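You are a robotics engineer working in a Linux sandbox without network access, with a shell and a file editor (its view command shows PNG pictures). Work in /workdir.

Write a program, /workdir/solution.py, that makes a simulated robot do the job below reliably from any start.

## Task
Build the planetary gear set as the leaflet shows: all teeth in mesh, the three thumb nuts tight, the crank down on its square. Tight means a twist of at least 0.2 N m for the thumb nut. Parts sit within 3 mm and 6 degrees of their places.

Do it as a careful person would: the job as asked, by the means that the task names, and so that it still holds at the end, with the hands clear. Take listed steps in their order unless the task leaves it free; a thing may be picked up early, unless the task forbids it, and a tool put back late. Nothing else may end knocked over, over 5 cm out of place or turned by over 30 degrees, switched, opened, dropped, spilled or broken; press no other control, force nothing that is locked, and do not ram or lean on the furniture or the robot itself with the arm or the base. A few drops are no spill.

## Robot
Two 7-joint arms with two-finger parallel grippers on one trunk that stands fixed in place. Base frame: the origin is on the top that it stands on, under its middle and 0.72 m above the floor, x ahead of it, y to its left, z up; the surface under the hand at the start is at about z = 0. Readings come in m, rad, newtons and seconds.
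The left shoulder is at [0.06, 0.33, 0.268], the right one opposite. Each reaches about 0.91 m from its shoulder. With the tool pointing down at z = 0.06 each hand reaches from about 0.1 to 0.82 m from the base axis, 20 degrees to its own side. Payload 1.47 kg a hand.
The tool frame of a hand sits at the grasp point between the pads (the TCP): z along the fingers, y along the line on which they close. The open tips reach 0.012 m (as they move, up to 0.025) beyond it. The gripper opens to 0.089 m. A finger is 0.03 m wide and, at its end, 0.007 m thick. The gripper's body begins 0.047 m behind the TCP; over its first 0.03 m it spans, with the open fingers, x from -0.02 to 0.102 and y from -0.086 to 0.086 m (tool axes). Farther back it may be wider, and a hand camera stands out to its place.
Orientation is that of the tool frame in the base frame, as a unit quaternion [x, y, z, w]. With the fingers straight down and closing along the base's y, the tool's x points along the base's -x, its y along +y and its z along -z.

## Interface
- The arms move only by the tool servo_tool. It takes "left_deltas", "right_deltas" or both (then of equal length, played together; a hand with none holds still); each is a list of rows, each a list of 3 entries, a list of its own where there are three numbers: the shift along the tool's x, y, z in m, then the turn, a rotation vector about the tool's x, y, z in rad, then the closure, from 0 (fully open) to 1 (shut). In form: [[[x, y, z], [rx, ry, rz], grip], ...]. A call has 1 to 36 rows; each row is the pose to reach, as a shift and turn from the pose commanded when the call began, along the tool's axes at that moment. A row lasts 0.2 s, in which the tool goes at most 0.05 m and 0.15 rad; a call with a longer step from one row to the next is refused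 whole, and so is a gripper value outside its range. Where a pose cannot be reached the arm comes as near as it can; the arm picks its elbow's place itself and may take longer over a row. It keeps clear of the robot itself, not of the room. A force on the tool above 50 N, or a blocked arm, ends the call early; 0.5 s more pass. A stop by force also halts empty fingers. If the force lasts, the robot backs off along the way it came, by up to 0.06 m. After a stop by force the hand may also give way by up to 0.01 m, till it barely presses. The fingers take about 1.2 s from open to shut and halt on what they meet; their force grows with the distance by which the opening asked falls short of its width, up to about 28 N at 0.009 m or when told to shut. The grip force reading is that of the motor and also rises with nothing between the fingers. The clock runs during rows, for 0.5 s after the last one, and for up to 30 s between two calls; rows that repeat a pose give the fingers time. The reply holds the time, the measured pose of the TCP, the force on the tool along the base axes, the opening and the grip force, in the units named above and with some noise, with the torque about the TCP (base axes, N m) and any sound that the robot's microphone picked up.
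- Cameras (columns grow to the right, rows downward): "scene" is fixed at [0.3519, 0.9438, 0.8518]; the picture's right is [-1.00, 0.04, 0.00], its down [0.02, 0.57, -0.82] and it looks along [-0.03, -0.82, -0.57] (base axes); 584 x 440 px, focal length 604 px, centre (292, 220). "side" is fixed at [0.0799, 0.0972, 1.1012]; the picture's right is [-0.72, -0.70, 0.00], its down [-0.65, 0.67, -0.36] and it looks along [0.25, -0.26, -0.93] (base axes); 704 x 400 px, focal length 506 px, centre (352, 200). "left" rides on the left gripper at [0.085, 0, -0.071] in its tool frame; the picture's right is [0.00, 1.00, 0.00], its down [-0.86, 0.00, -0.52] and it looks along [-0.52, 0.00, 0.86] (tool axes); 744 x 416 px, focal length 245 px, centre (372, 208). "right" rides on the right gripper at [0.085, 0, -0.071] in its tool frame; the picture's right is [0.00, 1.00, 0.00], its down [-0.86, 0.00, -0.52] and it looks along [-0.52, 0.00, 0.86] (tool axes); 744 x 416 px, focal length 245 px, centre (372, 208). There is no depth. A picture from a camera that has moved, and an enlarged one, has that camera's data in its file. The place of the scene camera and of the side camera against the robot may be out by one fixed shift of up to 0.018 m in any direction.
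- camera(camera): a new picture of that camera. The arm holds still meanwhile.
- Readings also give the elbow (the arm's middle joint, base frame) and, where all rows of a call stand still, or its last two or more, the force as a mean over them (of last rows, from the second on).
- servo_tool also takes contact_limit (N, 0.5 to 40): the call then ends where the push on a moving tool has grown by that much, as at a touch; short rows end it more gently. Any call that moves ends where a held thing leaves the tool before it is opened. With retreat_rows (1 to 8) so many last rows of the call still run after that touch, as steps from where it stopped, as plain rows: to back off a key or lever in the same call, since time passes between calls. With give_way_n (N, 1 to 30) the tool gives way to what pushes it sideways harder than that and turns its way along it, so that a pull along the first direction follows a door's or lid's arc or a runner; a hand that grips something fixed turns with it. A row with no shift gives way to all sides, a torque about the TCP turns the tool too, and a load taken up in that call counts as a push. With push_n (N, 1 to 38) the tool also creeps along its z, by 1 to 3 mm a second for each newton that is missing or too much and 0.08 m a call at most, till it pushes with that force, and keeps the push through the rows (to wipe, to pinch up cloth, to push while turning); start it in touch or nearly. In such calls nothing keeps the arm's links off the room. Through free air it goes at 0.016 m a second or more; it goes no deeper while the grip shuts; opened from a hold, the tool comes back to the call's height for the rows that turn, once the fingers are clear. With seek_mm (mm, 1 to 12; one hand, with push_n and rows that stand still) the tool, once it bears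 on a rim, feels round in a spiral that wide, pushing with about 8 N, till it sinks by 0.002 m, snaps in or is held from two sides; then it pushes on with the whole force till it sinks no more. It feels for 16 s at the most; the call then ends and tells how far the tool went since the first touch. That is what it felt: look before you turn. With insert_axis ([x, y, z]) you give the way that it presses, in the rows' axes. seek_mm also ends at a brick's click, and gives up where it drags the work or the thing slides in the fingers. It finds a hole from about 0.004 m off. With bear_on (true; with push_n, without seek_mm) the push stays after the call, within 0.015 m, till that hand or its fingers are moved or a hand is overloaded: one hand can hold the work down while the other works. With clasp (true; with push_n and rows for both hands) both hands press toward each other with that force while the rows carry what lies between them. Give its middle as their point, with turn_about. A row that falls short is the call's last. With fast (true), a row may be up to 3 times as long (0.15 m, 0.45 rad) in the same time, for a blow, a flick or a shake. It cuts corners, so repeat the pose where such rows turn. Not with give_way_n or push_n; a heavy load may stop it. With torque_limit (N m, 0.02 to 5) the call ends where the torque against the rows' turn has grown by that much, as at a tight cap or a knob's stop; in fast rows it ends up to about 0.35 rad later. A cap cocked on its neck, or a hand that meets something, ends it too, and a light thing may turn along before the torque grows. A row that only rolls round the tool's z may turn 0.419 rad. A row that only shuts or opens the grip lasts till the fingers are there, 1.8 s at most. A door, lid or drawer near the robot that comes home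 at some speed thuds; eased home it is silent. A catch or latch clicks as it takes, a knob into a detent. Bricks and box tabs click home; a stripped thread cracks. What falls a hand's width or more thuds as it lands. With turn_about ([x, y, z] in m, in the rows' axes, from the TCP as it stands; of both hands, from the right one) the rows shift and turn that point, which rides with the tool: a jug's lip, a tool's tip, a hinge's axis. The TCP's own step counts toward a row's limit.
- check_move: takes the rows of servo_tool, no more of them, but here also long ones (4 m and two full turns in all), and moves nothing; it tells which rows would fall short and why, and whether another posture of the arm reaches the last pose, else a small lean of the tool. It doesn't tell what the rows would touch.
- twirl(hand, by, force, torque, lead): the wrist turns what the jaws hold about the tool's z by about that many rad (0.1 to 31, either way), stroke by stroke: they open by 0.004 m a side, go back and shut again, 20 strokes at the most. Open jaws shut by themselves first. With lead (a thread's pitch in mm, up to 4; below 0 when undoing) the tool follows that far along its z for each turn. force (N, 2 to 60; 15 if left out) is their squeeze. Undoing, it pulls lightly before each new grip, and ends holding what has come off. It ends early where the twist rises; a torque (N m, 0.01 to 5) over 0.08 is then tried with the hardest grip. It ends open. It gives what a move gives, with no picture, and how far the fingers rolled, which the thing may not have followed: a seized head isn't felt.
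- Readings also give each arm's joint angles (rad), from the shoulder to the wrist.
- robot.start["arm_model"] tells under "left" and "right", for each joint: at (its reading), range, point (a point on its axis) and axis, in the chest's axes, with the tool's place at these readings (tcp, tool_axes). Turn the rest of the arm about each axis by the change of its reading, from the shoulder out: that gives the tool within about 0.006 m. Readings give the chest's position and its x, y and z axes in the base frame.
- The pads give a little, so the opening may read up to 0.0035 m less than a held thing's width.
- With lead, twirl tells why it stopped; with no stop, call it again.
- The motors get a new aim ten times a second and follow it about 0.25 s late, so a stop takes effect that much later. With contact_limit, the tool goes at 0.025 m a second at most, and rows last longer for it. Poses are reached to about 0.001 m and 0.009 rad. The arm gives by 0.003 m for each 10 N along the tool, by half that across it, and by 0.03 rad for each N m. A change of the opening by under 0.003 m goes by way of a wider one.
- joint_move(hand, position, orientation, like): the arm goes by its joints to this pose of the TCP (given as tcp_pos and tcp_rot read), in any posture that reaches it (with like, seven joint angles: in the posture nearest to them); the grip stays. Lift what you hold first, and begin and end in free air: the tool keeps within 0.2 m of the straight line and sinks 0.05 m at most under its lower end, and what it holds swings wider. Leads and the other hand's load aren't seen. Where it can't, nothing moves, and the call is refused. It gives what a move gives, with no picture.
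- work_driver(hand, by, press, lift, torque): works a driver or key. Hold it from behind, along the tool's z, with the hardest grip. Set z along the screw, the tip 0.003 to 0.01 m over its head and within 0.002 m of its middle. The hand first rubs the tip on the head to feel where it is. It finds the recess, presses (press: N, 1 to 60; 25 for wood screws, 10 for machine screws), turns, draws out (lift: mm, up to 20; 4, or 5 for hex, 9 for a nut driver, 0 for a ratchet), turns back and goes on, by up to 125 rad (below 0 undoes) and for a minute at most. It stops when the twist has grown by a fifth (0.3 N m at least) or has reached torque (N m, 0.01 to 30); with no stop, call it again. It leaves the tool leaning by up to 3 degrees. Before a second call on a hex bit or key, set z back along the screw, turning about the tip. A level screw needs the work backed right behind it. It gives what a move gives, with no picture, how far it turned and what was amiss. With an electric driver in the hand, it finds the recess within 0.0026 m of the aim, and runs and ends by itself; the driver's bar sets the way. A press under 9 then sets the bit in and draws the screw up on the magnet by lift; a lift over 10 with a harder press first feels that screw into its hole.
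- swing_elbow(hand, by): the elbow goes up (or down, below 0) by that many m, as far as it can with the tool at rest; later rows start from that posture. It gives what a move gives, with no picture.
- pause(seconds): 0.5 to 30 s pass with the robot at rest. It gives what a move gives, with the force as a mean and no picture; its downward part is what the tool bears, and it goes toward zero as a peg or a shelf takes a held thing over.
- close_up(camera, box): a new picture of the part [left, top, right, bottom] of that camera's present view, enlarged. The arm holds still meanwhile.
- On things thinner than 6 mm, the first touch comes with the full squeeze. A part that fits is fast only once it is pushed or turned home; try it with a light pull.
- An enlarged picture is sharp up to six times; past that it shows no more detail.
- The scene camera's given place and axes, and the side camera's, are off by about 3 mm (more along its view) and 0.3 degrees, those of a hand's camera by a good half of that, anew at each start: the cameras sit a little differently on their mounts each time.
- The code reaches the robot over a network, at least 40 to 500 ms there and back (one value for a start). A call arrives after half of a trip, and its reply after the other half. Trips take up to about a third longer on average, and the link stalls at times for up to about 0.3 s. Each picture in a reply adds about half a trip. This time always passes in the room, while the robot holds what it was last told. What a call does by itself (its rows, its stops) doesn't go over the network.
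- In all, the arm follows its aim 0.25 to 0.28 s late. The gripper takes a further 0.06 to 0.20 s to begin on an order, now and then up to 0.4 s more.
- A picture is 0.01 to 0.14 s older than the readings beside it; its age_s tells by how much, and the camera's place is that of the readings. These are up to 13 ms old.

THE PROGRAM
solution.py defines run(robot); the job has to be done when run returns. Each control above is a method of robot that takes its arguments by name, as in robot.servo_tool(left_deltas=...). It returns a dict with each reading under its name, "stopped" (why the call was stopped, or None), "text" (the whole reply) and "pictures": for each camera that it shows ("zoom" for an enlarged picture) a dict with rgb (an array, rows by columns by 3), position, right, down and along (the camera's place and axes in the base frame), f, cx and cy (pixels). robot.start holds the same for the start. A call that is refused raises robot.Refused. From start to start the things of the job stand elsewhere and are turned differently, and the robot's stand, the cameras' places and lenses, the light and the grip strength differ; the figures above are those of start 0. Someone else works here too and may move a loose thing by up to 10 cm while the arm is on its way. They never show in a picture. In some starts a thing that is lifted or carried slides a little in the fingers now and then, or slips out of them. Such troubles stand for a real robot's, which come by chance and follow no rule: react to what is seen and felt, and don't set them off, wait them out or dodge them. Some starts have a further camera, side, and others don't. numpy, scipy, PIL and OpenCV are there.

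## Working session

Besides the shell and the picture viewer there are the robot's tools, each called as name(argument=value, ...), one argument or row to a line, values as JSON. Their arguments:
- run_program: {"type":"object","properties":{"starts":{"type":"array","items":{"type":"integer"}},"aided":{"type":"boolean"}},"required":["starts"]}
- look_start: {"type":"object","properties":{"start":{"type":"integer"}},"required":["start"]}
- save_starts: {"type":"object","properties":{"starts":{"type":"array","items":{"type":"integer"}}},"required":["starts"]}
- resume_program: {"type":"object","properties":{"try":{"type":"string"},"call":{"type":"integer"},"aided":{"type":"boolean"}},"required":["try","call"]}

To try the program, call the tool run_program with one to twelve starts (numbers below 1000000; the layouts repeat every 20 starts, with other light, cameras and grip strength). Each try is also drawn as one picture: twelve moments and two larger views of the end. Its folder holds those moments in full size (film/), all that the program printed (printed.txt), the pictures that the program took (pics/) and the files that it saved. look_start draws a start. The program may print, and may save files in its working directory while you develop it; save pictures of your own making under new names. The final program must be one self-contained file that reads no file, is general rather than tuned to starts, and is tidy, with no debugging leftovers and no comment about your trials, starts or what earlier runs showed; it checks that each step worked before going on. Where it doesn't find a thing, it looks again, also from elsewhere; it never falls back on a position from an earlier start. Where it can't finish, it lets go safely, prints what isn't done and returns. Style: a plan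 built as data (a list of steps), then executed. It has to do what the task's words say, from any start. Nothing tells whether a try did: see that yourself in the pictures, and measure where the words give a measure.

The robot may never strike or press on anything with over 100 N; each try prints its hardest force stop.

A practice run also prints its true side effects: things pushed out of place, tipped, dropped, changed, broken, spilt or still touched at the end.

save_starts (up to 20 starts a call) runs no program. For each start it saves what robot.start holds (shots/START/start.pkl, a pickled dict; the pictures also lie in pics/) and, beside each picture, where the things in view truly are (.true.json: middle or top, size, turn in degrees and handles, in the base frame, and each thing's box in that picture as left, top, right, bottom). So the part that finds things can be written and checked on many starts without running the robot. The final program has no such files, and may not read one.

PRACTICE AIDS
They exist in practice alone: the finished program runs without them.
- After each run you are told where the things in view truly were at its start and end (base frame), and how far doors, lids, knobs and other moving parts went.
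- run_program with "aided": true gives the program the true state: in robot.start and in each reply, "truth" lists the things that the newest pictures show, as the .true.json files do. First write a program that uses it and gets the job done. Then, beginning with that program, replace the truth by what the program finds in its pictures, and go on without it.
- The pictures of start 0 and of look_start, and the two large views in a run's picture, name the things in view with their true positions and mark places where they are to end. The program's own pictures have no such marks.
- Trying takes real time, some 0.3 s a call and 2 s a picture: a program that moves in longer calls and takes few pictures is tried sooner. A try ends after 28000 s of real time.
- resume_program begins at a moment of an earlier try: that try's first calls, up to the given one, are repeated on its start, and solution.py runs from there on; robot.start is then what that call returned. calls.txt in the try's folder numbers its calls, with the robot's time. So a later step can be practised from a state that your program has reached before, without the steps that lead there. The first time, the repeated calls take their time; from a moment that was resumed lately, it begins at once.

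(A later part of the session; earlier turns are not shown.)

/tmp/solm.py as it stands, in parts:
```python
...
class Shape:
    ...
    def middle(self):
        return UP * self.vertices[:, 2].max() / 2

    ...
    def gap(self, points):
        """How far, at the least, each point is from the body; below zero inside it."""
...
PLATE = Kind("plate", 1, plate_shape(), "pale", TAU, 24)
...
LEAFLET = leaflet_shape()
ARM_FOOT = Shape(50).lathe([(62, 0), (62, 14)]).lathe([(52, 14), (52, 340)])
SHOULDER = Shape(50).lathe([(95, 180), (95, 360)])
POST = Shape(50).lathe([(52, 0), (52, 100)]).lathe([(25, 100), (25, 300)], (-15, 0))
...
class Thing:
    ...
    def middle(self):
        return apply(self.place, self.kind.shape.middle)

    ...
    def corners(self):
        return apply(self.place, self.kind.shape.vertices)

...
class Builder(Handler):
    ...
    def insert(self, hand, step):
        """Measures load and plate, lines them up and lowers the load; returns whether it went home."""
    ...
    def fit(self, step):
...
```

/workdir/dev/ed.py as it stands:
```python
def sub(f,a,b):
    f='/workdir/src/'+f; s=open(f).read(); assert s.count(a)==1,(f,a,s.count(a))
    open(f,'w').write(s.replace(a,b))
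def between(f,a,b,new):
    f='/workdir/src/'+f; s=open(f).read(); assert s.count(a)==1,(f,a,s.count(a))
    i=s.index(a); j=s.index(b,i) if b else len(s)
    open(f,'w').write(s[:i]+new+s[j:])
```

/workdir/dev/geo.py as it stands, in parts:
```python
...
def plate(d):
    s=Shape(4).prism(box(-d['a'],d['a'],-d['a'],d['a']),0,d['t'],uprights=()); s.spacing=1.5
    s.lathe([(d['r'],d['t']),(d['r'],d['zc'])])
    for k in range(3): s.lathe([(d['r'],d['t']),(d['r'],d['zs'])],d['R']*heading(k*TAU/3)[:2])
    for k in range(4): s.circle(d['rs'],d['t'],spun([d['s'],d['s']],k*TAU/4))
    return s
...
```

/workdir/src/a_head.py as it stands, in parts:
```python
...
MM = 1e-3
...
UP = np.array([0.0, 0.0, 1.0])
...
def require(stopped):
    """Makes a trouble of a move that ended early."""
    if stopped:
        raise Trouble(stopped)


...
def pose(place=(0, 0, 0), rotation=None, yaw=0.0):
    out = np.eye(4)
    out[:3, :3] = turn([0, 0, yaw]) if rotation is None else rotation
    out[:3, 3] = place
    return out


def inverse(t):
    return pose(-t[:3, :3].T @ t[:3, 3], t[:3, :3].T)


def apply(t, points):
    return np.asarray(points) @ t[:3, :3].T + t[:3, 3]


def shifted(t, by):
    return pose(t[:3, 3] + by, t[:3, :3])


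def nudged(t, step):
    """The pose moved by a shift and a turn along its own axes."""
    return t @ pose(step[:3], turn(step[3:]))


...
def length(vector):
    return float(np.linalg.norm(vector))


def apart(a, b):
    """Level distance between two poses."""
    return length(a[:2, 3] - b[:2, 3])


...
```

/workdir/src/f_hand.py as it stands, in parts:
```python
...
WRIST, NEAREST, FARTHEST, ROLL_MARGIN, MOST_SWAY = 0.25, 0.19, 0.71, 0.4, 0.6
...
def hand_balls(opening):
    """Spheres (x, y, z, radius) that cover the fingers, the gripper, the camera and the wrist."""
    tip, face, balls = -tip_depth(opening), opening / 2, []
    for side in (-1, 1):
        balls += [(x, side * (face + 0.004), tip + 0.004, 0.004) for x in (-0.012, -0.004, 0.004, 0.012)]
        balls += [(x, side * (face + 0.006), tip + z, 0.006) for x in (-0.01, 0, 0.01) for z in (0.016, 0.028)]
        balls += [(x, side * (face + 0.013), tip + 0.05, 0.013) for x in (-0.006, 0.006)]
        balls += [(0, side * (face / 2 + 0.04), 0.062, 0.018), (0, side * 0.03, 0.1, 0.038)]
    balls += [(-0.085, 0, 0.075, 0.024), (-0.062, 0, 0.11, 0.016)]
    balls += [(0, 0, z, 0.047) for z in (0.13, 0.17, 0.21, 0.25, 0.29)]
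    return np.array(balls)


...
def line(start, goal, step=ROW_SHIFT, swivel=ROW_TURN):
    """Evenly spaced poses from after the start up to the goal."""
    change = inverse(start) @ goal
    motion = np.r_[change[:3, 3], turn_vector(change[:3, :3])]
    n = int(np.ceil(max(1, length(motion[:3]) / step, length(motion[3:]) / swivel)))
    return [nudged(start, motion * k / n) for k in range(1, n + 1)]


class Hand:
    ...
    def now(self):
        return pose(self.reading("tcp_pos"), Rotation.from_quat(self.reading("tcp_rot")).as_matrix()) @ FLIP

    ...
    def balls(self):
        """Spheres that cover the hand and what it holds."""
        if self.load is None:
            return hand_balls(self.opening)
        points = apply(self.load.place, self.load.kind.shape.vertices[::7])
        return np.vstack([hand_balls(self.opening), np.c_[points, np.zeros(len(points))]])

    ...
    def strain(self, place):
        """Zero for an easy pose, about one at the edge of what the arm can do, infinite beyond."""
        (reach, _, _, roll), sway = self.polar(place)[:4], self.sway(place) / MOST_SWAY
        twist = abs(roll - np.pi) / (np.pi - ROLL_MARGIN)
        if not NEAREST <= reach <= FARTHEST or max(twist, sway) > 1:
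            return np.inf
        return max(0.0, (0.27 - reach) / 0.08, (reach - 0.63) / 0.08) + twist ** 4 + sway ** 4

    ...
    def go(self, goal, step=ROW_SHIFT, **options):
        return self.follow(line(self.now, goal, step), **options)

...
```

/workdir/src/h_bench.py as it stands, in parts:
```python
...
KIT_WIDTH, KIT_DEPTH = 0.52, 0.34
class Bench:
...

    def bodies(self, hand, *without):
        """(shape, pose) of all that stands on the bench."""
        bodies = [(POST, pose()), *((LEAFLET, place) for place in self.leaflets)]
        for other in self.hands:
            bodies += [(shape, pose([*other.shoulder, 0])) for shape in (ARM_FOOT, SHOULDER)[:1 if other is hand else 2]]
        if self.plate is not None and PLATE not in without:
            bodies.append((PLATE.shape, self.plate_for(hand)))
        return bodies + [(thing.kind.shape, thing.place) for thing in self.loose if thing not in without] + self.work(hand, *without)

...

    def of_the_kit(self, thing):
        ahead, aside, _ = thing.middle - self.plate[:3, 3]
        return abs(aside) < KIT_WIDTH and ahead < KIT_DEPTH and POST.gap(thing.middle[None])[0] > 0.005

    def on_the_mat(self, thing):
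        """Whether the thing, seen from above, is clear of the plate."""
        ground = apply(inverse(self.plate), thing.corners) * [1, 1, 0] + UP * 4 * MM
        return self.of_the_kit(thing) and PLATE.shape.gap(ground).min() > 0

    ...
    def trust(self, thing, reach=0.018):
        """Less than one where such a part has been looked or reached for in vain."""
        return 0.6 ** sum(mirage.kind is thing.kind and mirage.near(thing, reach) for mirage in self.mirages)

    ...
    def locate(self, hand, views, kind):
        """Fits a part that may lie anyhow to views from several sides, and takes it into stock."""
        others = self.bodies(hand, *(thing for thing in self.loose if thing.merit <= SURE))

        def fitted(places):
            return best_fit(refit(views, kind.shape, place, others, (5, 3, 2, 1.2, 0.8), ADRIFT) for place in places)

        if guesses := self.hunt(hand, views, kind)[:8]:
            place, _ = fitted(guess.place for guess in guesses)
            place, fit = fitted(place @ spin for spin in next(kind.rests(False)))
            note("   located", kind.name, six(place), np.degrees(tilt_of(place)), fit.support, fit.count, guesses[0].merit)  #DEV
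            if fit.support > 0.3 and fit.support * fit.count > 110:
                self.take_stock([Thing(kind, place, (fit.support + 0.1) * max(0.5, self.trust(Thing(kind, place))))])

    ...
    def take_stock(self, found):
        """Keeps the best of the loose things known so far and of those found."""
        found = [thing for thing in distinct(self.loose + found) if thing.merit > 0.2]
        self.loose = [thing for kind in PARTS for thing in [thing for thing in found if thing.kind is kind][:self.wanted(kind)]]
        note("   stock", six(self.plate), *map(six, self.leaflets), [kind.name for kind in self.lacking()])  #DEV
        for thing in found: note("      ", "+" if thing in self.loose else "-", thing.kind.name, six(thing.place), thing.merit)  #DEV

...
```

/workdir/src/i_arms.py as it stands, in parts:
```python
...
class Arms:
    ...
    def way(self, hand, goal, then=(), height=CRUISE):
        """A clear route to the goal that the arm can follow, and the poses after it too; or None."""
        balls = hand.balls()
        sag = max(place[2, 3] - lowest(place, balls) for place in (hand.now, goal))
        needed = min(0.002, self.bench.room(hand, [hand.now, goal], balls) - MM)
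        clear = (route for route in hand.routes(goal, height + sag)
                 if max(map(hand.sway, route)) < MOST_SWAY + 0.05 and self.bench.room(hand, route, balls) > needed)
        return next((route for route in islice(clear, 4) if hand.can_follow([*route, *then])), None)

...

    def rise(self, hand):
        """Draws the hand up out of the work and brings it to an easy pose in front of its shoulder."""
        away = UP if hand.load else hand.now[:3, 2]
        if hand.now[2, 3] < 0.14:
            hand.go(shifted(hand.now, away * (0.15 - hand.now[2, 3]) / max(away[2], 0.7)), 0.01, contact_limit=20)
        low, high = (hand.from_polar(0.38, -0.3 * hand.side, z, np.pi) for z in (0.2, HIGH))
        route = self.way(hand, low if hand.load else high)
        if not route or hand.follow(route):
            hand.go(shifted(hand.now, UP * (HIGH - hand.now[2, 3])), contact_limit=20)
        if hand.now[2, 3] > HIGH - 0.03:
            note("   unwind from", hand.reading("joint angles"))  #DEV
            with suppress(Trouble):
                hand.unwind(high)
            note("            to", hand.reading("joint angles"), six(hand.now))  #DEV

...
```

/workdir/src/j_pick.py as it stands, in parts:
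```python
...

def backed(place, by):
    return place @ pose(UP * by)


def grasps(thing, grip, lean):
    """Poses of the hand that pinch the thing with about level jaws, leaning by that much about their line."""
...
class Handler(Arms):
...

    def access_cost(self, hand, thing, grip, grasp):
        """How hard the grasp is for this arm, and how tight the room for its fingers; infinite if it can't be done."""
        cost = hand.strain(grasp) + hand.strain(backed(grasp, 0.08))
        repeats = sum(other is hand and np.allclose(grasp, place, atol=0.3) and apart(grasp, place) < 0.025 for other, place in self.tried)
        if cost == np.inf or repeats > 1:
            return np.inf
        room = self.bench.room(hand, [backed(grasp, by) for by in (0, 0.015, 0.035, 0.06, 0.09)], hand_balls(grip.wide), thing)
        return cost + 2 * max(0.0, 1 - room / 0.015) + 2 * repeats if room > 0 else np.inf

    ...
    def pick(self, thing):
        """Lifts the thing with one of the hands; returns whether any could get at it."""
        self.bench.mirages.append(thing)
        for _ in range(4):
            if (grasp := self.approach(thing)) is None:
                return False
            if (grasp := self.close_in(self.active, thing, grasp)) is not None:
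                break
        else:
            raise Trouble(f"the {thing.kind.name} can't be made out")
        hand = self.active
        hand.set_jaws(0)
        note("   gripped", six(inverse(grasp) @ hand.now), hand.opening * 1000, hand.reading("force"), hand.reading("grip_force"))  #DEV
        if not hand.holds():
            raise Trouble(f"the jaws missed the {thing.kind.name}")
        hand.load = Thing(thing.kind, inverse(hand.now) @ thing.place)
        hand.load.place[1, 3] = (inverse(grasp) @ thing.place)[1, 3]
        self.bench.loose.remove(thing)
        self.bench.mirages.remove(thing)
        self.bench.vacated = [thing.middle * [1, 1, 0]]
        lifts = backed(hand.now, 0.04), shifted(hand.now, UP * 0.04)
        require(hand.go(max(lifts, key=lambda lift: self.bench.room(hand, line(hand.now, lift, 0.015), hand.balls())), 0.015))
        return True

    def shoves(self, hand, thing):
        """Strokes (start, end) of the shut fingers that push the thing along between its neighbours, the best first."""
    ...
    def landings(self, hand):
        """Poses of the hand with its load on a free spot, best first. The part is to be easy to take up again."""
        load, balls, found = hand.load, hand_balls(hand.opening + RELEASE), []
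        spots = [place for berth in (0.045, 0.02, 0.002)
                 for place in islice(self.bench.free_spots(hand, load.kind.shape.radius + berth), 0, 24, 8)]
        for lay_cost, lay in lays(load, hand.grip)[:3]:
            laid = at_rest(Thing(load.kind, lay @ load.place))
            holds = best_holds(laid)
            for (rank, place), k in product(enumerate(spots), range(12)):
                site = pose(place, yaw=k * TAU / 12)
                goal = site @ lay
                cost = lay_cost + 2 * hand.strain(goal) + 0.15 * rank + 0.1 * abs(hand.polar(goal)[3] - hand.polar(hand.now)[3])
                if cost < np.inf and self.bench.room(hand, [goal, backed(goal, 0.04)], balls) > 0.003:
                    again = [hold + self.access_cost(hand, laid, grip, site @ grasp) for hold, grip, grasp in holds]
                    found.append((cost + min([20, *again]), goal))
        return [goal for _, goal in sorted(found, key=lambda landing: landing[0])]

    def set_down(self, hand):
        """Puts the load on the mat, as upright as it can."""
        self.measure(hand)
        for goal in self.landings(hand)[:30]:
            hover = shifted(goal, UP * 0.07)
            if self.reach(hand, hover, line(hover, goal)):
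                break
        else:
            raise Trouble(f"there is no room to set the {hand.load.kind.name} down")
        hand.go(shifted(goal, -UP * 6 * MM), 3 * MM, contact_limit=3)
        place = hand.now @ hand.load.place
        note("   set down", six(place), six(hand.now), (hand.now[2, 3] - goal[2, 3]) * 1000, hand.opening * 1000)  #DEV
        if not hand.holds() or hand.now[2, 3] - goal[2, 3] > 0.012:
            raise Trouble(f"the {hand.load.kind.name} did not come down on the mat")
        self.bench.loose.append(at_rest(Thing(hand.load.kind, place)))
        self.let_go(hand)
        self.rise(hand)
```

View /workdir/runs/022_start9/film.png

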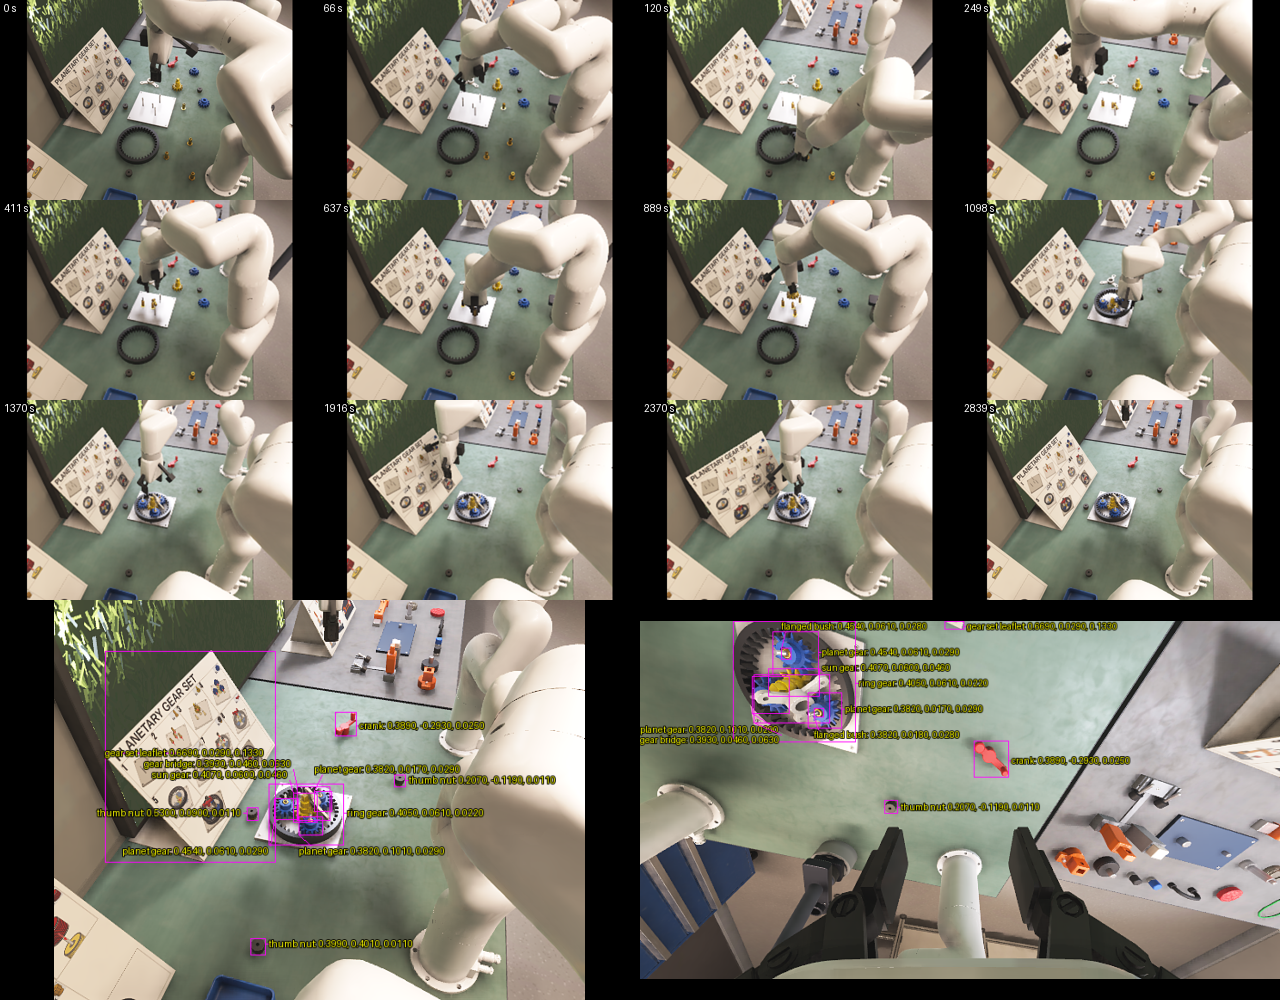

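```bash
cd /workdir && cat > /tmp/e.py <<'E'
from ed import *
sub("f_hand.py", "    balls += [(0, 0, z, 0.047) for z in (0.13, 0.17, 0.21, 0.25, 0.29)]\n",
    "    balls += [(0, 0, z, 0.047) for z in (0.13, 0.17, 0.21, 0.25, 0.29)] + [(0.076, 0, WRIST, 0.05)]\n")
sub("i_arms.py", "needed = min(0.002, self.bench.room(hand, [hand.now, goal], balls) - MM)",
    "needed = min(0.003, self.bench.room(hand, [hand.now], balls), max(0.0, self.bench.room(hand, [goal], balls))) - MM")
between("i_arms.py", "    def rise(self, hand):", "        low, high = (hand.from_polar", '''    def way_up(self, hand, by):
        """The pose that much higher, along the fingers or straight up, whichever way has more room."""
        def room(goal):
            return sum(min(0.01, self.bench.room(hand, [place], hand.balls())) for place in line(hand.now, goal, length((goal - hand.now)[:3, 3]) / 5.5))

        return max(backed(hand.now, by / max(hand.now[2, 2], 0.7)), shifted(hand.now, UP * by), key=room)

    def rise(self, hand):
        """Draws the hand up out of the work and brings it to an easy pose in front of its shoulder."""
        if hand.now[2, 3] < 0.14:
            hand.go(self.way_up(hand, 0.15 - hand.now[2, 3]), 0.01, contact_limit=20)
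''')
sub("j_pick.py", '''def backed(place, by):
    return place @ pose(UP * by)


''', "")
sub("a_head.py", '''def nudged(t, step):''', '''def backed(t, by):
    """The pose moved along its own z."""
    return t @ pose(UP * by)


def nudged(t, step):''')
between("j_pick.py", "        lifts = backed(hand.now, 0.04)", "        return True\n\n    def shoves", '''        require(hand.go(self.way_up(hand, 0.04), 0.015))
''')
between("h_bench.py", "    def bodies(self, hand, *without):", "        if self.plate is not None and PLATE not in without:", '''    def fixtures(self):
        """(shape, pose) of what stands on the bench and is no part of the job."""
        feet = [(ARM_FOOT, pose([*hand.shoulder, 0])) for hand in self.hands]
        return [(POST, pose()), *feet, *((LEAFLET, place) for place in self.leaflets)]

    def bodies(self, hand, *without):
        """(shape, pose) of all that stands on the bench."""
        bodies = self.fixtures() + [(SHOULDER, pose([*other.shoulder, 0])) for other in self.hands if other is not hand]
''')
between("h_bench.py", "    def of_the_kit(self, thing):", "    def on_the_mat(self, thing):", '''    def of_the_kit(self, thing):
        """Whether a part of the kit can lie there."""
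        ahead, aside, _ = thing.middle - self.plate[:3, 3]
        afloat = thing.corners[:, 2].min() > 0.04 and np.hypot(ahead, aside) > 0.1
        buried = any(shape.gap(apply(inverse(place), thing.middle[None]))[0] < 0.004 for shape, place in self.fixtures())
        return abs(aside) < KIT_WIDTH and ahead < KIT_DEPTH and not afloat and not buried

''')
sub("h_bench.py", "            if fit.support > 0.3 and fit.support * fit.count > 110:\n                self.take_stock([Thing(kind, place, (fit.support + 0.1) * max(0.5, self.trust(Thing(kind, place))))])",
 "            thing = Thing(kind, place)\n            if fit.support > 0.3 and fit.support * fit.count > 110 and self.of_the_kit(thing):\n                self.take_stock([replace(thing, merit=(fit.support + 0.1) * max(0.5, self.trust(thing)))])")
between("j_pick.py", "    def access_cost(self, hand, thing, grip, grasp):", "        if cost == np.inf or repeats > 1:", '''    def repeats(self, hand, place):
        """How often, in this step, the hand has set out for much the same pose."""
        return sum(other is hand and apart(place, tried) < 0.025 and np.allclose(place, tried, atol=0.3) for other, tried in self.tried)

    def access_cost(self, hand, thing, grip, grasp):
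        """How hard the grasp is for this arm, and how tight the room for its fingers; infinite if it can't be done."""
        cost, repeats = hand.strain(grasp) + hand.strain(backed(grasp, 0.08)), self.repeats(hand, grasp)
''')
sub("j_pick.py", "found.append((cost + min([20, *again]), goal))", "found.append((cost + min([20, *again]) + 2 * self.repeats(hand, goal), goal))")
sub("j_pick.py", '''        hand.go(shifted(goal, -UP * 6 * MM), 3 * MM, contact_limit=3)
''', '''        self.tried.append((hand, goal))
        hand.go(shifted(goal, -UP * 6 * MM), 3 * MM, contact_limit=3)
''')
E
./py /tmp/e.py; ls runs/022_start9/pics/*.png | sed 's/.*\///; s/.png//' | tr '\n' ' ' | grep -o "[0-9]*_[a-z]*" | awk -F_ '$1>=555 && $1<=680' | tr '\n' ' '; awk '$2>1144 && $2<1147' runs/022_start9/calls.txt; grep calibrate runs/022_start9/log.txt; cat dev/t_loc.py | head -30; grep -h "     built\|inspect" runs/022_start9/log.txt | sed -n '/inspect ring/,$p' | head -5 | sed -E 's/ +/ /g'
```

```text
564_zoom 567_left 570_zoom 580_zoom 581_left 593_zoom 603_right 606_zoom 614_zoom 615_right 627_zoom 628_right 638_zoom 641_right 644_zoom 650_zoom 651_right 665_zoom 668_right 671_zoom 627 1145.0 s servo_tool
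calibrate left [ 0.01 -0.9  -1.67 -0.81 -0.2  -0.09  1.81  2.28 -2.47] 0.795 1812
calibrate right [ 0.79 -1.62 -2.61 -0.49  1.89  0.65 -0.32 -0.16 -1.27] 0.834 1453
from t_hunt import *
import sys
CASES=[('017_start2','378 381 384',[-1.08,-0.08,-2.31,-0.49,-0.3,0.86],[356.34,10],[Thing(RING,pose([0.39983,0.21719,0],yaw=np.radians(7.3)),0.6)],5,PLANET,(324,250,40,0)),
('017_start9','391 394 397',[0.7,-1.22,-2.64,1.22,2.32,-2.0],[406.83,60.45],[],6,PLANET,(378,-315,39,29)),
('017_start9','417 421 424',[0.7,-1.22,-2.64,1.22,2.32,-2.0],[406.83,60.45],[],6,CRANK,(384,-304,26,29)),
('017_start10','160 163 166',[-2.02,0.36,0.96,-0.74,-0.26,0.79],[305.71,10.62],[],2,BUSH,(286,26,19,97)),
('017_start10','304 308 311',[-2.02,0.36,0.96,-0.74,-0.26,0.79],[305.71,10.62],[],3,BUSH,(291,28,19,97)),
('015_start116','086 089 093',[-0.33,0.05,0.,1.42,2.43,1.86],[405.6,-40.1],[],1,BUSH,None),
('015_start116','418 421 424',[-0.17,-0.18,2.26,0.87,-0.35,0.09],[405.6,-40.1],[],3,BUSH,None)]
for run,ids,M,P,loose,nb,kind,truth in CASES:
    b=builder(); be=b.bench; be.plate=pose([P[0]/1e3,P[1]/1e3,0]); be.leaflets=[pose([P[0]/1e3+0.165,P[1]/1e3,0])]; be.loose=list(loose)
    be.built=[Thing(s.kind,s.place()) for s in PLAN[:nb]]
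    vs=[view(run,n+'_zoom',np.array(M)/1000) for n in ids.split()]; t=time.time()
    got=[]; be.take_stock=lambda f: got.extend(f)
    gs=be.hunt(b.active,vs,kind); t1=time.time()
    be.locate(b.active,vs,kind)
    print(run,kind.name,truth,'guesses',[((g.middle*1000).round().tolist(),round(np.degrees(tilt_of(g.place))),round(float(g.merit),2)) for g in gs[:3]],'\n    ->',[((g.middle*1000).round(),round(np.degrees(tilt_of(g.place))),round(g.merit,2)) for g in got],round(t1-t,1),round(time.time()-t1,1),flush=True)
 inspect ring gear [-0.53 1.96 -1.12 18.52] 0.431 953
 built sun gear [ 0.09 -1.06 13. 0. 0. 44.6 ] [ 0.09 -1.06 -23.82] 0.722 646
 built planet gear [47.69 0.92 13. 0. 0. 62.12] [-0.31 0.92 42.93] 0.414 458
 built planet gear [-23.58 40.91 13. 0. 0. 26.74] [ 0.42 -0.66 -48.25] 0.68 564
 built planet gear [-23.9 -40.6 13. 0. 0. 117.5] [ 0.1 0.97 -47.58] 0.778 475
```

```bash
cd /workdir && ls && wc -l src/*.py && cat src/*.py > /tmp/sol_check.py && ./py -c "import sys; sys.path.insert(0,'/tmp'); import sol_check; print('ok')"; cat /tmp/scen.py; cat dev/inject.py
```

```text
dev
elbow.txt
keep
lay.py
log.txt
pics
py
runs
shots
solution.py
src
start0
   94 src/a_head.py
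  140 src/b_shape.py
  169 src/c_parts.py
  155 src/d_view.py
  223 src/e_find.py
  223 src/f_hand.py
   64 src/g_plan.py
  116 src/h_bench.py
  170 src/i_arms.py
  279 src/j_pick.py
  222 src/k_build.py
 1855 total
ok
SALT, FORCE_SHOVE = 4, True
def scenario(d):
    modes = ["mat", "plate", "edge", "thing"]
    steps = [int(d.choice([4, 5, 6, 7, 7])), int(d.choice([8, 9, 10, 12, 14, 16, 16]))]
    return {int(d.integers(1, 4)): "plate"} | {k: str(d.choice(modes, p=[0.35, 0.35, 0.2, 0.1])) for k in steps}, steps[1] + 1


# ---- practice harness: deliberate drops
class Dropper(Builder):
    def __init__(self, robot, drops):
        super().__init__(robot)
        self.drops = drops
        self.dice = np.random.default_rng(int(robot.start["pictures"]["scene"]["rgb"].sum()) + SALT)

    def seats(self, hand, step):
        mode = self.drops.pop(step.name, None)
        if mode:
            d = self.dice
            for _ in range(40):
                if mode == "plate":
                    xy = hand.plate[:2, 3] + d.normal(0, 0.04, 2)
                elif mode == "edge":
                    a = d.choice([1, 2, 3]) * TAU / 4
                    xy = hand.plate[:2, 3] + heading(a)[:2] * d.uniform(0.08, 0.115) + heading(a + TAU / 4)[:2] * d.uniform(-0.08, 0.08)
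                elif mode == "thing" and self.bench.loose:
                    xy = self.bench.loose[d.integers(len(self.bench.loose))].middle[:2] + d.normal(0, 0.015, 2)
                else:
                    xy = np.array([d.uniform(0.22, 0.4), hand.plate[1, 3] + d.uniform(-0.3, 0.3)])
                if xy[0] < 0.2: continue
                lean = d.choice([0, 0.5]) if mode in ("plate", "edge") and step.kind is BUSH else 0.6 if mode == "mat" else 0.0
                rot = turn(UP * (hand.polar(pose([*xy, 0]))[1] + np.pi + d.uniform(-1, 1))) @ turn([0, lean, 0])
                goal = pose(rotation=rot)
                held = Thing(step.kind, goal @ hand.load.place)
                goal = shifted(goal, np.r_[xy - held.middle[:2], CRUISE + 0.005 - held.corners[:, 2].min()])
                if hand.strain(goal) < 1 and self.reach(hand, goal):
                    hand.set_jaws(hand.grip.shut + 0.02)
                    hand.call(self.robot.pause, seconds=1.5)
                    note("DROPPED", mode, step.kind.name, xy * 1000, lean)
                    hand.set_jaws(0)
                    raise Trouble("dropped")
        return super().seats(hand, step)

    forced = 0
    def pick(self, thing):
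        if FORCE_SHOVE and not self.forced and thing.kind is BUSH and not thing.upright and apart(thing.place, self.bench.plate) < 0.07:
            self.forced = 1
            return False
        return super().pick(thing)

    def survey(self):
        try:
            super().survey()
        finally:
            t = self.active.robot.camera(camera=self.active.name).get("truth") if self.bench.disturbed else None
            for x in (t or {}).get("things", []) if isinstance(t, dict) else t or []:
                if (x.get("tilt") or 0) > 3 or x["foot_top_z"][0] > 0.002:
                    if not any(length(np.array(x["centre"][:2]) - (self.bench.plate @ b.place)[:2, 3]) < 0.004 and x.get("tilt", 0) < 3 for b in self.bench.built):
                        note("   TRUTH", x["name"], np.array(x["centre"]) * 1000, x.get("tilt"), x.get("yaw"))


def run(robot):
    seed = int(robot.start["pictures"]["scene"]["rgb"].sum()) + SALT
    drops, last = scenario(np.random.default_rng(seed))
    note("SCENARIO", drops)
    builder, todo = Dropper(robot, {PLAN[k].name: mode for k, mode in drops.items()}), list(PLAN[:last])
    try:
        while todo:
            builder.carry_out(todo[0])
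            todo.pop(0)
        print("The gear set is built.")
    except Trouble as trouble:
        print(f"Stopped: {trouble}. Not done: {', '.join(step.name for step in todo)}.")
    builder.withdraw()
```

```bash
cd /workdir && cat src/a_head.py src/b_shape.py src/c_parts.py
```

```text
"""Builds the planetary gear set: bushes, sun, planets, ring, bridge, thumb nuts, crank."""
from contextlib import suppress
from copy import copy
from dataclasses import dataclass, replace
from functools import cached_property
from itertools import islice, product, takewhile

import cv2
import numpy as np
from scipy.spatial.transform import Rotation

MM = 1e-3
TAU = 2 * np.pi
UP = np.array([0.0, 0.0, 1.0])


class Trouble(Exception):
    """A step went wrong; it may be tried again."""


def require(stopped):
    """Makes a trouble of a move that ended early."""
    if stopped:
        raise Trouble(stopped)


# ---------------------------------------------------------------- poses

def turn(vector):
    return Rotation.from_rotvec(vector).as_matrix()


def turn_vector(matrix):
    return Rotation.from_matrix(matrix).as_rotvec()


def pose(place=(0, 0, 0), rotation=None, yaw=0.0):
    out = np.eye(4)
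    out[:3, :3] = turn([0, 0, yaw]) if rotation is None else rotation
    out[:3, 3] = place
    return out


def inverse(t):
    return pose(-t[:3, :3].T @ t[:3, 3], t[:3, :3].T)


def apply(t, points):
    return np.asarray(points) @ t[:3, :3].T + t[:3, 3]


def shifted(t, by):
    return pose(t[:3, 3] + by, t[:3, :3])


def backed(t, by):
    """The pose moved along its own z."""
    return t @ pose(UP * by)


def nudged(t, step):
    """The pose moved by a shift and a turn along its own axes."""
    return t @ pose(step[:3], turn(step[3:]))


def yaw_of(t):
    return float(np.arctan2(t[1, 0] - t[0, 1], t[0, 0] + t[1, 1]))


def tilt_of(t):
    return float(np.arccos(np.clip(t[2, 2], -1, 1)))


def wrap(angle, period=TAU):
    return (angle + period / 2) % period - period / 2


def heading(angle):
    return np.array([np.cos(angle), np.sin(angle), 0.0])


def length(vector):
    return float(np.linalg.norm(vector))


def apart(a, b):
    """Level distance between two poses."""
    return length(a[:2, 3] - b[:2, 3])


LOG, ELBOW = open("log.txt", "w"), open("elbow.txt", "w")  #DEV
np.set_printoptions(precision=2, suppress=True, linewidth=200)  #DEV
def note(*a): print(*[round(float(x), 3) if isinstance(x, (float, np.floating)) else x for x in a], file=LOG, flush=True)  #DEV
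def six(t): return np.r_[t[:3, 3] * 1000, np.degrees(turn_vector(t[:3, :3] @ turn(-UP * yaw_of(t)))[:2]), np.degrees(yaw_of(t))]  #DEV
# ---------------------------------------------------------------- shapes

class Shape:
    """A body made of convex solids, with sample points on its edges. Built in mm, kept in m."""

    def __init__(self, spacing, berth=1.5):
        self.spacing, self.berth = spacing, berth * MM
        self.solids, self.corners, self.barrels = [], [], []
        self.points, self.tangents = np.zeros((0, 3)), np.zeros((0, 3))

    def _edge(self, points, tangents):
        self.points = np.vstack([self.points, points * MM])
        self.tangents = np.vstack([self.tangents, tangents])

    def line(self, a, b):
        a, b = np.array(a, float), np.array(b, float)
        n = max(1, round(length(b - a) / self.spacing))
        share = (np.arange(n)[:, None] + 0.5) / n
        self._edge(a + share * (b - a), np.tile((b - a) / length(b - a), (n, 1)))
        return self

    def circle(self, radius, z, at=(0, 0)):
        n = max(16, round(TAU * radius / self.spacing))
        a = np.arange(n) * TAU / n
        self._edge(np.c_[at[0] + radius * np.cos(a), at[1] + radius * np.sin(a), np.full(n, z)],
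                   np.c_[-np.sin(a), np.cos(a), np.zeros(n)])
        return self

    def bore(self, radius, *ends, at=(0, 0)):
        for z in ends:
            self.circle(radius, z, at)
        return self

    def solid(self, low, high, z0, z1):
        """The solid between two like, convex, anticlockwise outlines at two heights."""
        low, high = np.c_[low, np.full(len(low), z0)] * MM, np.c_[high, np.full(len(high), z1)] * MM
        normals = np.cross(np.roll(low, -1, 0) - low, high - low)
        normals /= np.linalg.norm(normals, axis=1, keepdims=True)
        offsets = np.r_[(normals * low).sum(1), -z0 * MM, z1 * MM]
        self.solids.append((np.vstack([normals, -UP, UP]), offsets))
        self.corners.append(np.vstack([low, high]))
        return self

    def lathe(self, profile, at=(0, 0)):
        """A round body through the (radius, z) pairs of the profile."""
        a = np.arange(32) * TAU / 32
        unit = np.c_[np.cos(a), np.sin(a)]
        for (r0, z0), (r1, z1) in zip(profile, profile[1:]):
            if z1 > z0:
                self.solid(at + r0 * unit, at + r1 * unit, z0, z1)
                if r0 == r1:
                    self.barrels.append(np.array([*at, r0, z0, z1]) * MM)
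        for radius, z in profile:
            self.circle(radius, z, at)
        return self

    def prism(self, outline, z0, z1, sides=None, uprights=None):
        """An upright block; sides and uprights name those of its edges that can be seen."""
        outline = np.array(outline, float)
        n = len(outline)
        for k in range(n) if sides is None else sides:
            for z in (z0, z1):
                self.line([*outline[k], z], [*outline[(k + 1) % n], z])
        for k in range(n) if uprights is None else uprights:
            self.line([*outline[k], z0], [*outline[k], z1])
        return self.solid(outline, outline, z0, z1)

    def edges(self, eye):
        """All edge samples, with the flanks of round solids as they appear from the eye."""
        points, tangents = [self.points], [self.tangents]
        for x, y, radius, z0, z1 in self.barrels:
            reach = np.hypot(eye[0] - x, eye[1] - y)
            if reach > 1.3 * radius:
                n = max(1, round((z1 - z0) / (self.spacing * MM)))
                z = z0 + (np.arange(n) + 0.5) / n * (z1 - z0)
                for side in (-1, 1):
                    a = np.arctan2(eye[1] - y, eye[0] - x) + side * np.arccos(radius / reach)
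                    points.append(np.c_[np.full(n, x + radius * np.cos(a)), np.full(n, y + radius * np.sin(a)), z])
                    tangents.append(np.tile(UP, (n, 1)))
        return np.vstack(points), np.vstack(tangents)

    @cached_property
    def faces(self):
        """All normals and offsets, and where each solid's faces begin."""
        normals, offsets = zip(*self.solids)
        return np.vstack(normals), np.concatenate(offsets), np.cumsum([0, *map(len, offsets)])[:-1]

    @cached_property
    def vertices(self):
        return np.vstack(self.corners)

    @cached_property
    def middle(self):
        return UP * self.vertices[:, 2].max() / 2

    @cached_property
    def radius(self):
        return float(np.linalg.norm(self.vertices - self.middle, axis=1).max())

    @cached_property
    def filling(self):
        """Some points spread through the body, and more just inside its corners."""
        dice = np.random.default_rng(0)
        points = dice.uniform(self.vertices.min(0), self.vertices.max(0), (1500, 3))
        inward = np.vstack([corners.mean(0) - corners for corners in self.corners])
        corners = self.vertices + MM * inward / np.linalg.norm(inward, axis=1, keepdims=True)
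        return np.vstack([points[self.gap(points) < 0][:40], dice.permutation(corners)[:80]])

    def gap(self, points):
        """How far, at the least, each point is from the body; below zero inside it."""
        normals, offsets, starts = self.faces
        gaps = np.linalg.norm(points - self.middle, axis=1) - self.radius
        near = gaps < 0.08
        if near.any():
            gaps[near] = np.maximum.reduceat(points[near] @ normals.T - offsets, starts, axis=1).min(1)
        return gaps

    def hides(self, points, eye, margin):
        """Which points the body, grown by the margin, hides from the eye (all in the body's frame)."""
        normals, offsets, starts = self.faces
        ray = eye - points
        nearest = np.clip(((self.middle - points) * ray).sum(1) / (ray * ray).sum(1), 0, 1)
        hidden = np.linalg.norm(points + nearest[:, None] * ray - self.middle, axis=1) < self.radius + margin
        if hidden.any():
            rate = (ray[hidden] @ normals.T).astype(np.float32) + 1e-12
            at = (offsets + margin - points[hidden] @ normals.T).astype(np.float32) / rate
            enter = np.maximum.reduceat(np.where(rate < 0, at, 0), starts, axis=1)
            leave = np.minimum.reduceat(np.where(rate > 0, at, 1), starts, axis=1)
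            hidden[hidden] = (enter < leave).any(1)
        return hidden


def spun(outline, angle):
    return np.array(outline, float) @ turn([0, 0, angle])[:2, :2].T


def box(x0, x1, y0, y1):
    return np.array([(x0, y0), (x1, y0), (x1, y1), (x0, y1)], float)


# ---------------------------------------------------------------- the parts (mm; origin in the middle of the underside)
# The shapes follow the edges as they show in pictures, a little inside the chamfers.

STUD_CIRCLE = 48.0


def plate_shape():
    shape = Shape(4).prism(box(-94.6, 94.6, -94.6, 94.6), 0, 9, uprights=())
    shape.spacing = 1.5
    shape.lathe([(2.8, 9), (2.8, 41.5)])
    for k in range(3):
        shape.lathe([(2.8, 9), (2.8, 66.5)], spun((STUD_CIRCLE, 0), k * TAU / 3))
    for k in range(4):
        shape.circle(2.7, 9, spun((86.3, 86.3), k * TAU / 4))
    return shape


def bush_shape():
    shape = Shape(1).lathe([(11, 0), (11, 3)]).lathe([(6.9, 3), (6.9, 33.8), (5.7, 35.8)])
    return shape.bore(3.5, 0, 35.8)


def gear_shape():
    shape = Shape(1.4).lathe([(18.8, 0), (18.8, 17.6)]).lathe([(13.6, 17.6), (13.6, 31.7)])
    tooth = [(18.3, -1.55), (22.4, -1.5), (27.4, -0.95), (27.4, 0.95), (22.4, 1.5), (18.3, 1.55)]
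    for k in range(12):
        shape.prism(spun(tooth, k * TAU / 12), 0, 17.6, sides=range(5), uprights=(2, 3))
    return shape


def planet_shape():
    return gear_shape().bore(7.4, 0, 31.7)


def sun_shape():
    shape = gear_shape().lathe([(10.95, 31.7), (10.95, 49.4)]).bore(7.4, 0)
    return shape.prism(box(-5.65, 5.65, -5.65, 5.65), 49.4, 65.1)


def ring_shape():
    shape = Shape(2.5).circle(87.2, 0).circle(87.2, 23.1).circle(77.4, 23.1)
    tooth, wall = [(77.4, 2.6), (69.2, 1.35), (69.2, -1.35), (77.4, -2.6)], [(77.2, 6.8), (77.2, -6.8), (86.9, -7.6), (86.9, 7.6)]
    for k in range(36):
        shape.prism(spun(tooth, k * TAU / 36), 0, 23.1, sides=range(3), uprights=(1, 2))
        shape.solid(spun(wall, k * TAU / 36), spun(wall, k * TAU / 36), 0, 23.1)
    return shape


def bridge_shape():
    shape = Shape(1.4).lathe([(19, 0), (19, 15.2)]).bore(11.8, 0, 15.2)
    for k in range(3):
        boss = spun((STUD_CIRCLE, 0), k * TAU / 3)
        shape.prism(spun(box(15, 44, -9, 9), k * TAU / 3), 0, 5.1, sides=(0, 2), uprights=())
        shape.lathe([(11, 0), (11, 5.1)], boss).bore(3.55, 0, 5.1, at=boss)
    return shape


def nut_shape():
    return Shape(1).lathe([(9.75, 0), (9.75, 8.7)]).lathe([(12.4, 8.7), (12.4, 21.4)]).bore(3.35, 0, 21.4)


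def crank_shape():
    shape = Shape(1.2).lathe([(13.5, 0), (13.5, 24.9)])
    shape.prism(box(11, 45.5, -6.8, 6.8), 18.1, 25.1, sides=(0, 1, 2), uprights=(1, 2))
    shape.prism(box(-19, -11, -6.8, 6.8), 18.1, 25.1, sides=(0, 2), uprights=())
    shape.lathe([(6.8, 25.1), (6.8, 46), (5, 49.8)], (39, 0))
    return shape.lathe([(10, 16.2), (10, 28.5), (8.4, 30.6)], (-27.1, 0))


def leaflet_shape():
    """The leaning board on its stand; the origin is the middle of its foot."""
    shape = Shape(12, berth=12).solid(box(0, 193, -210, 210), box(149, 193, -210, 210), 4, 265)
    corners = [(0, -210, 5), (0, 210, 5), (149, 210, 265), (149, -210, 265)]
    for a, b in zip(corners, corners[1:] + corners[:1]):
        shape.line(a, b)
    return shape


def upright(z, x=0.0, y=0.0, yaws=np.arange(24) * TAU / 24):
    """Frames for a pinch from above, with the finger tips at that height."""
    return [pose(np.array([x, y, z]) * MM, yaw=yaw) for yaw in yaws]


def end_to_end(height):
    """Frames for a pinch along the axis of a part that lies on its side."""
    across = pose(np.array([7, 0, height / 2]) * MM, turn([0, -TAU / 4, 0]))
    return [pose(yaw=spin) @ across @ pose(yaw=side) for spin in np.arange(8) * TAU / 8 for side in (-TAU / 4, TAU / 4)]


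@dataclass(frozen=True, eq=False)
class Grip:
    """Where a part is pinched: its width there, the frames that the finger tips can take, and the jaws' slack.

    Where the part is round, a frame may swivel a little about its z.
    """
    width: float
    frames: list
    swivel: float = TAU / 48
    slack: float = 18

    @property
    def shut(self):
        return self.width * MM

    @property
    def wide(self):
        return (self.width + self.slack) * MM


@dataclass(frozen=True, eq=False)
class Kind:
    """A sort of part. It looks the same again after a turn by its period (0: after any turn).

    It is fitted by its first grip. Falls are the (tilt, side) in degrees at which it can lie when not upright.
    """
    name: str
    count: int
    shape: Shape
    colour: str
    period: float
    trials: int
    grips: tuple = ()
    falls: tuple = ()

    def nearest_rest(self, place):
        """The tilt at which the part comes to rest from this pose, and the angle through which it falls to get there."""
        tilt, side = tilt_of(place), np.arctan2(place[2, 1], -place[2, 0])
        falls = [(rest, np.hypot(tilt - rest, np.sin(rest) * wrap(side + way, self.period) if self.period else 0))
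                 for rest, way in np.radians([(0, 0), *self.falls])]
        return min(falls, key=lambda fall: fall[1])

    def rests(self, fallen):
        """For each way to lie on the mat, its poses under a number of turns."""
        for tilt, side in np.radians([(0, 0), *(self.falls if fallen else ())]):
            rotation = turn([0, tilt, 0]) @ turn(-UP * side)
            rest = pose(-UP * (self.shape.vertices @ rotation[2]).min(), rotation)
            period, trials = (TAU, 24) if np.sin(tilt) > 0.01 else (self.period, self.trials)
            yield [pose(yaw=period * k / trials) @ rest for k in range(trials)]


WALL = Grip(18, [frame for gap in np.arange(0.5, 36, 2) * TAU / 36
                 for frame in upright(3.5, *spun((78.2, 0), gap), yaws=(gap - TAU / 4, gap + TAU / 4))], swivel=0)
TEETH = Grip(54.5, upright(3))
PLATE = Kind("plate", 1, plate_shape(), "pale", TAU, 24)
BUSH = Kind("bush", 4, bush_shape(), "yellow", 0, 1,
            (Grip(13.9, upright(10)), Grip(13.9, upright(4) + upright(18) + upright(26)), Grip(22, upright(-12) + upright(-24)),
             Grip(36, end_to_end(36), swivel=0)), ((98, 0),))
SUN = Kind("sun gear", 1, sun_shape(), "yellow", TAU / 4, 9,
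           (Grip(21.8, upright(34)), TEETH), ((113, 15), (113, 45), (113, 75)))
PLANET = Kind("planet gear", 3, planet_shape(), "blue", TAU / 12, 3,
              (Grip(27.6, upright(19.7)), TEETH), ((90, 15), (134, 15), (180, 0)))
RING = Kind("ring gear", 1, ring_shape(), "dark", TAU / 36, 3, (WALL,))
BRIDGE = Kind("bridge", 1, bridge_shape(), "pale", TAU / 3, 12, (Grip(38, upright(7)),))
NUT = Kind("thumb nut", 3, nut_shape(), "dark", 0, 1, (Grip(25, upright(10)),), ((73, 0), (90, 0), (180, 0)))
CRANK = Kind("crank", 1, crank_shape(), "red", TAU, 36,
             (Grip(26.8, upright(8, yaws=(0, TAU / 2))), Grip(13.6, upright(28, x=39)), Grip(26.8, upright(8) + upright(-11))),
             ((28, 0), (40, 51), (40, -51), (90, 81), (90, -81), (163, 180)))
PARTS = (BUSH, SUN, PLANET, RING, BRIDGE, NUT, CRANK)
LEAFLET = leaflet_shape()
ARM_FOOT = Shape(50).lathe([(62, 0), (62, 14)]).lathe([(52, 14), (52, 340)])
SHOULDER = Shape(50).lathe([(95, 180), (95, 360)])
POST = Shape(50).lathe([(52, 0), (52, 100)]).lathe([(25, 100), (25, 300)], (-15, 0))
# Around the plate: the wall behind the bench, the work places to both sides, and the left one's parts and tray.
FENCE = Shape(50)
for *sides, top in ((378, 500, -900, 900, 900), (-500, 500, -900, -580, 160), (-500, 500, 580, 900, 160),
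                    (-500, 500, 480, 580, 40), (-75, 45, 410, 480, 40)):
    FENCE.solid(box(*sides), box(*sides), 0, top)
```

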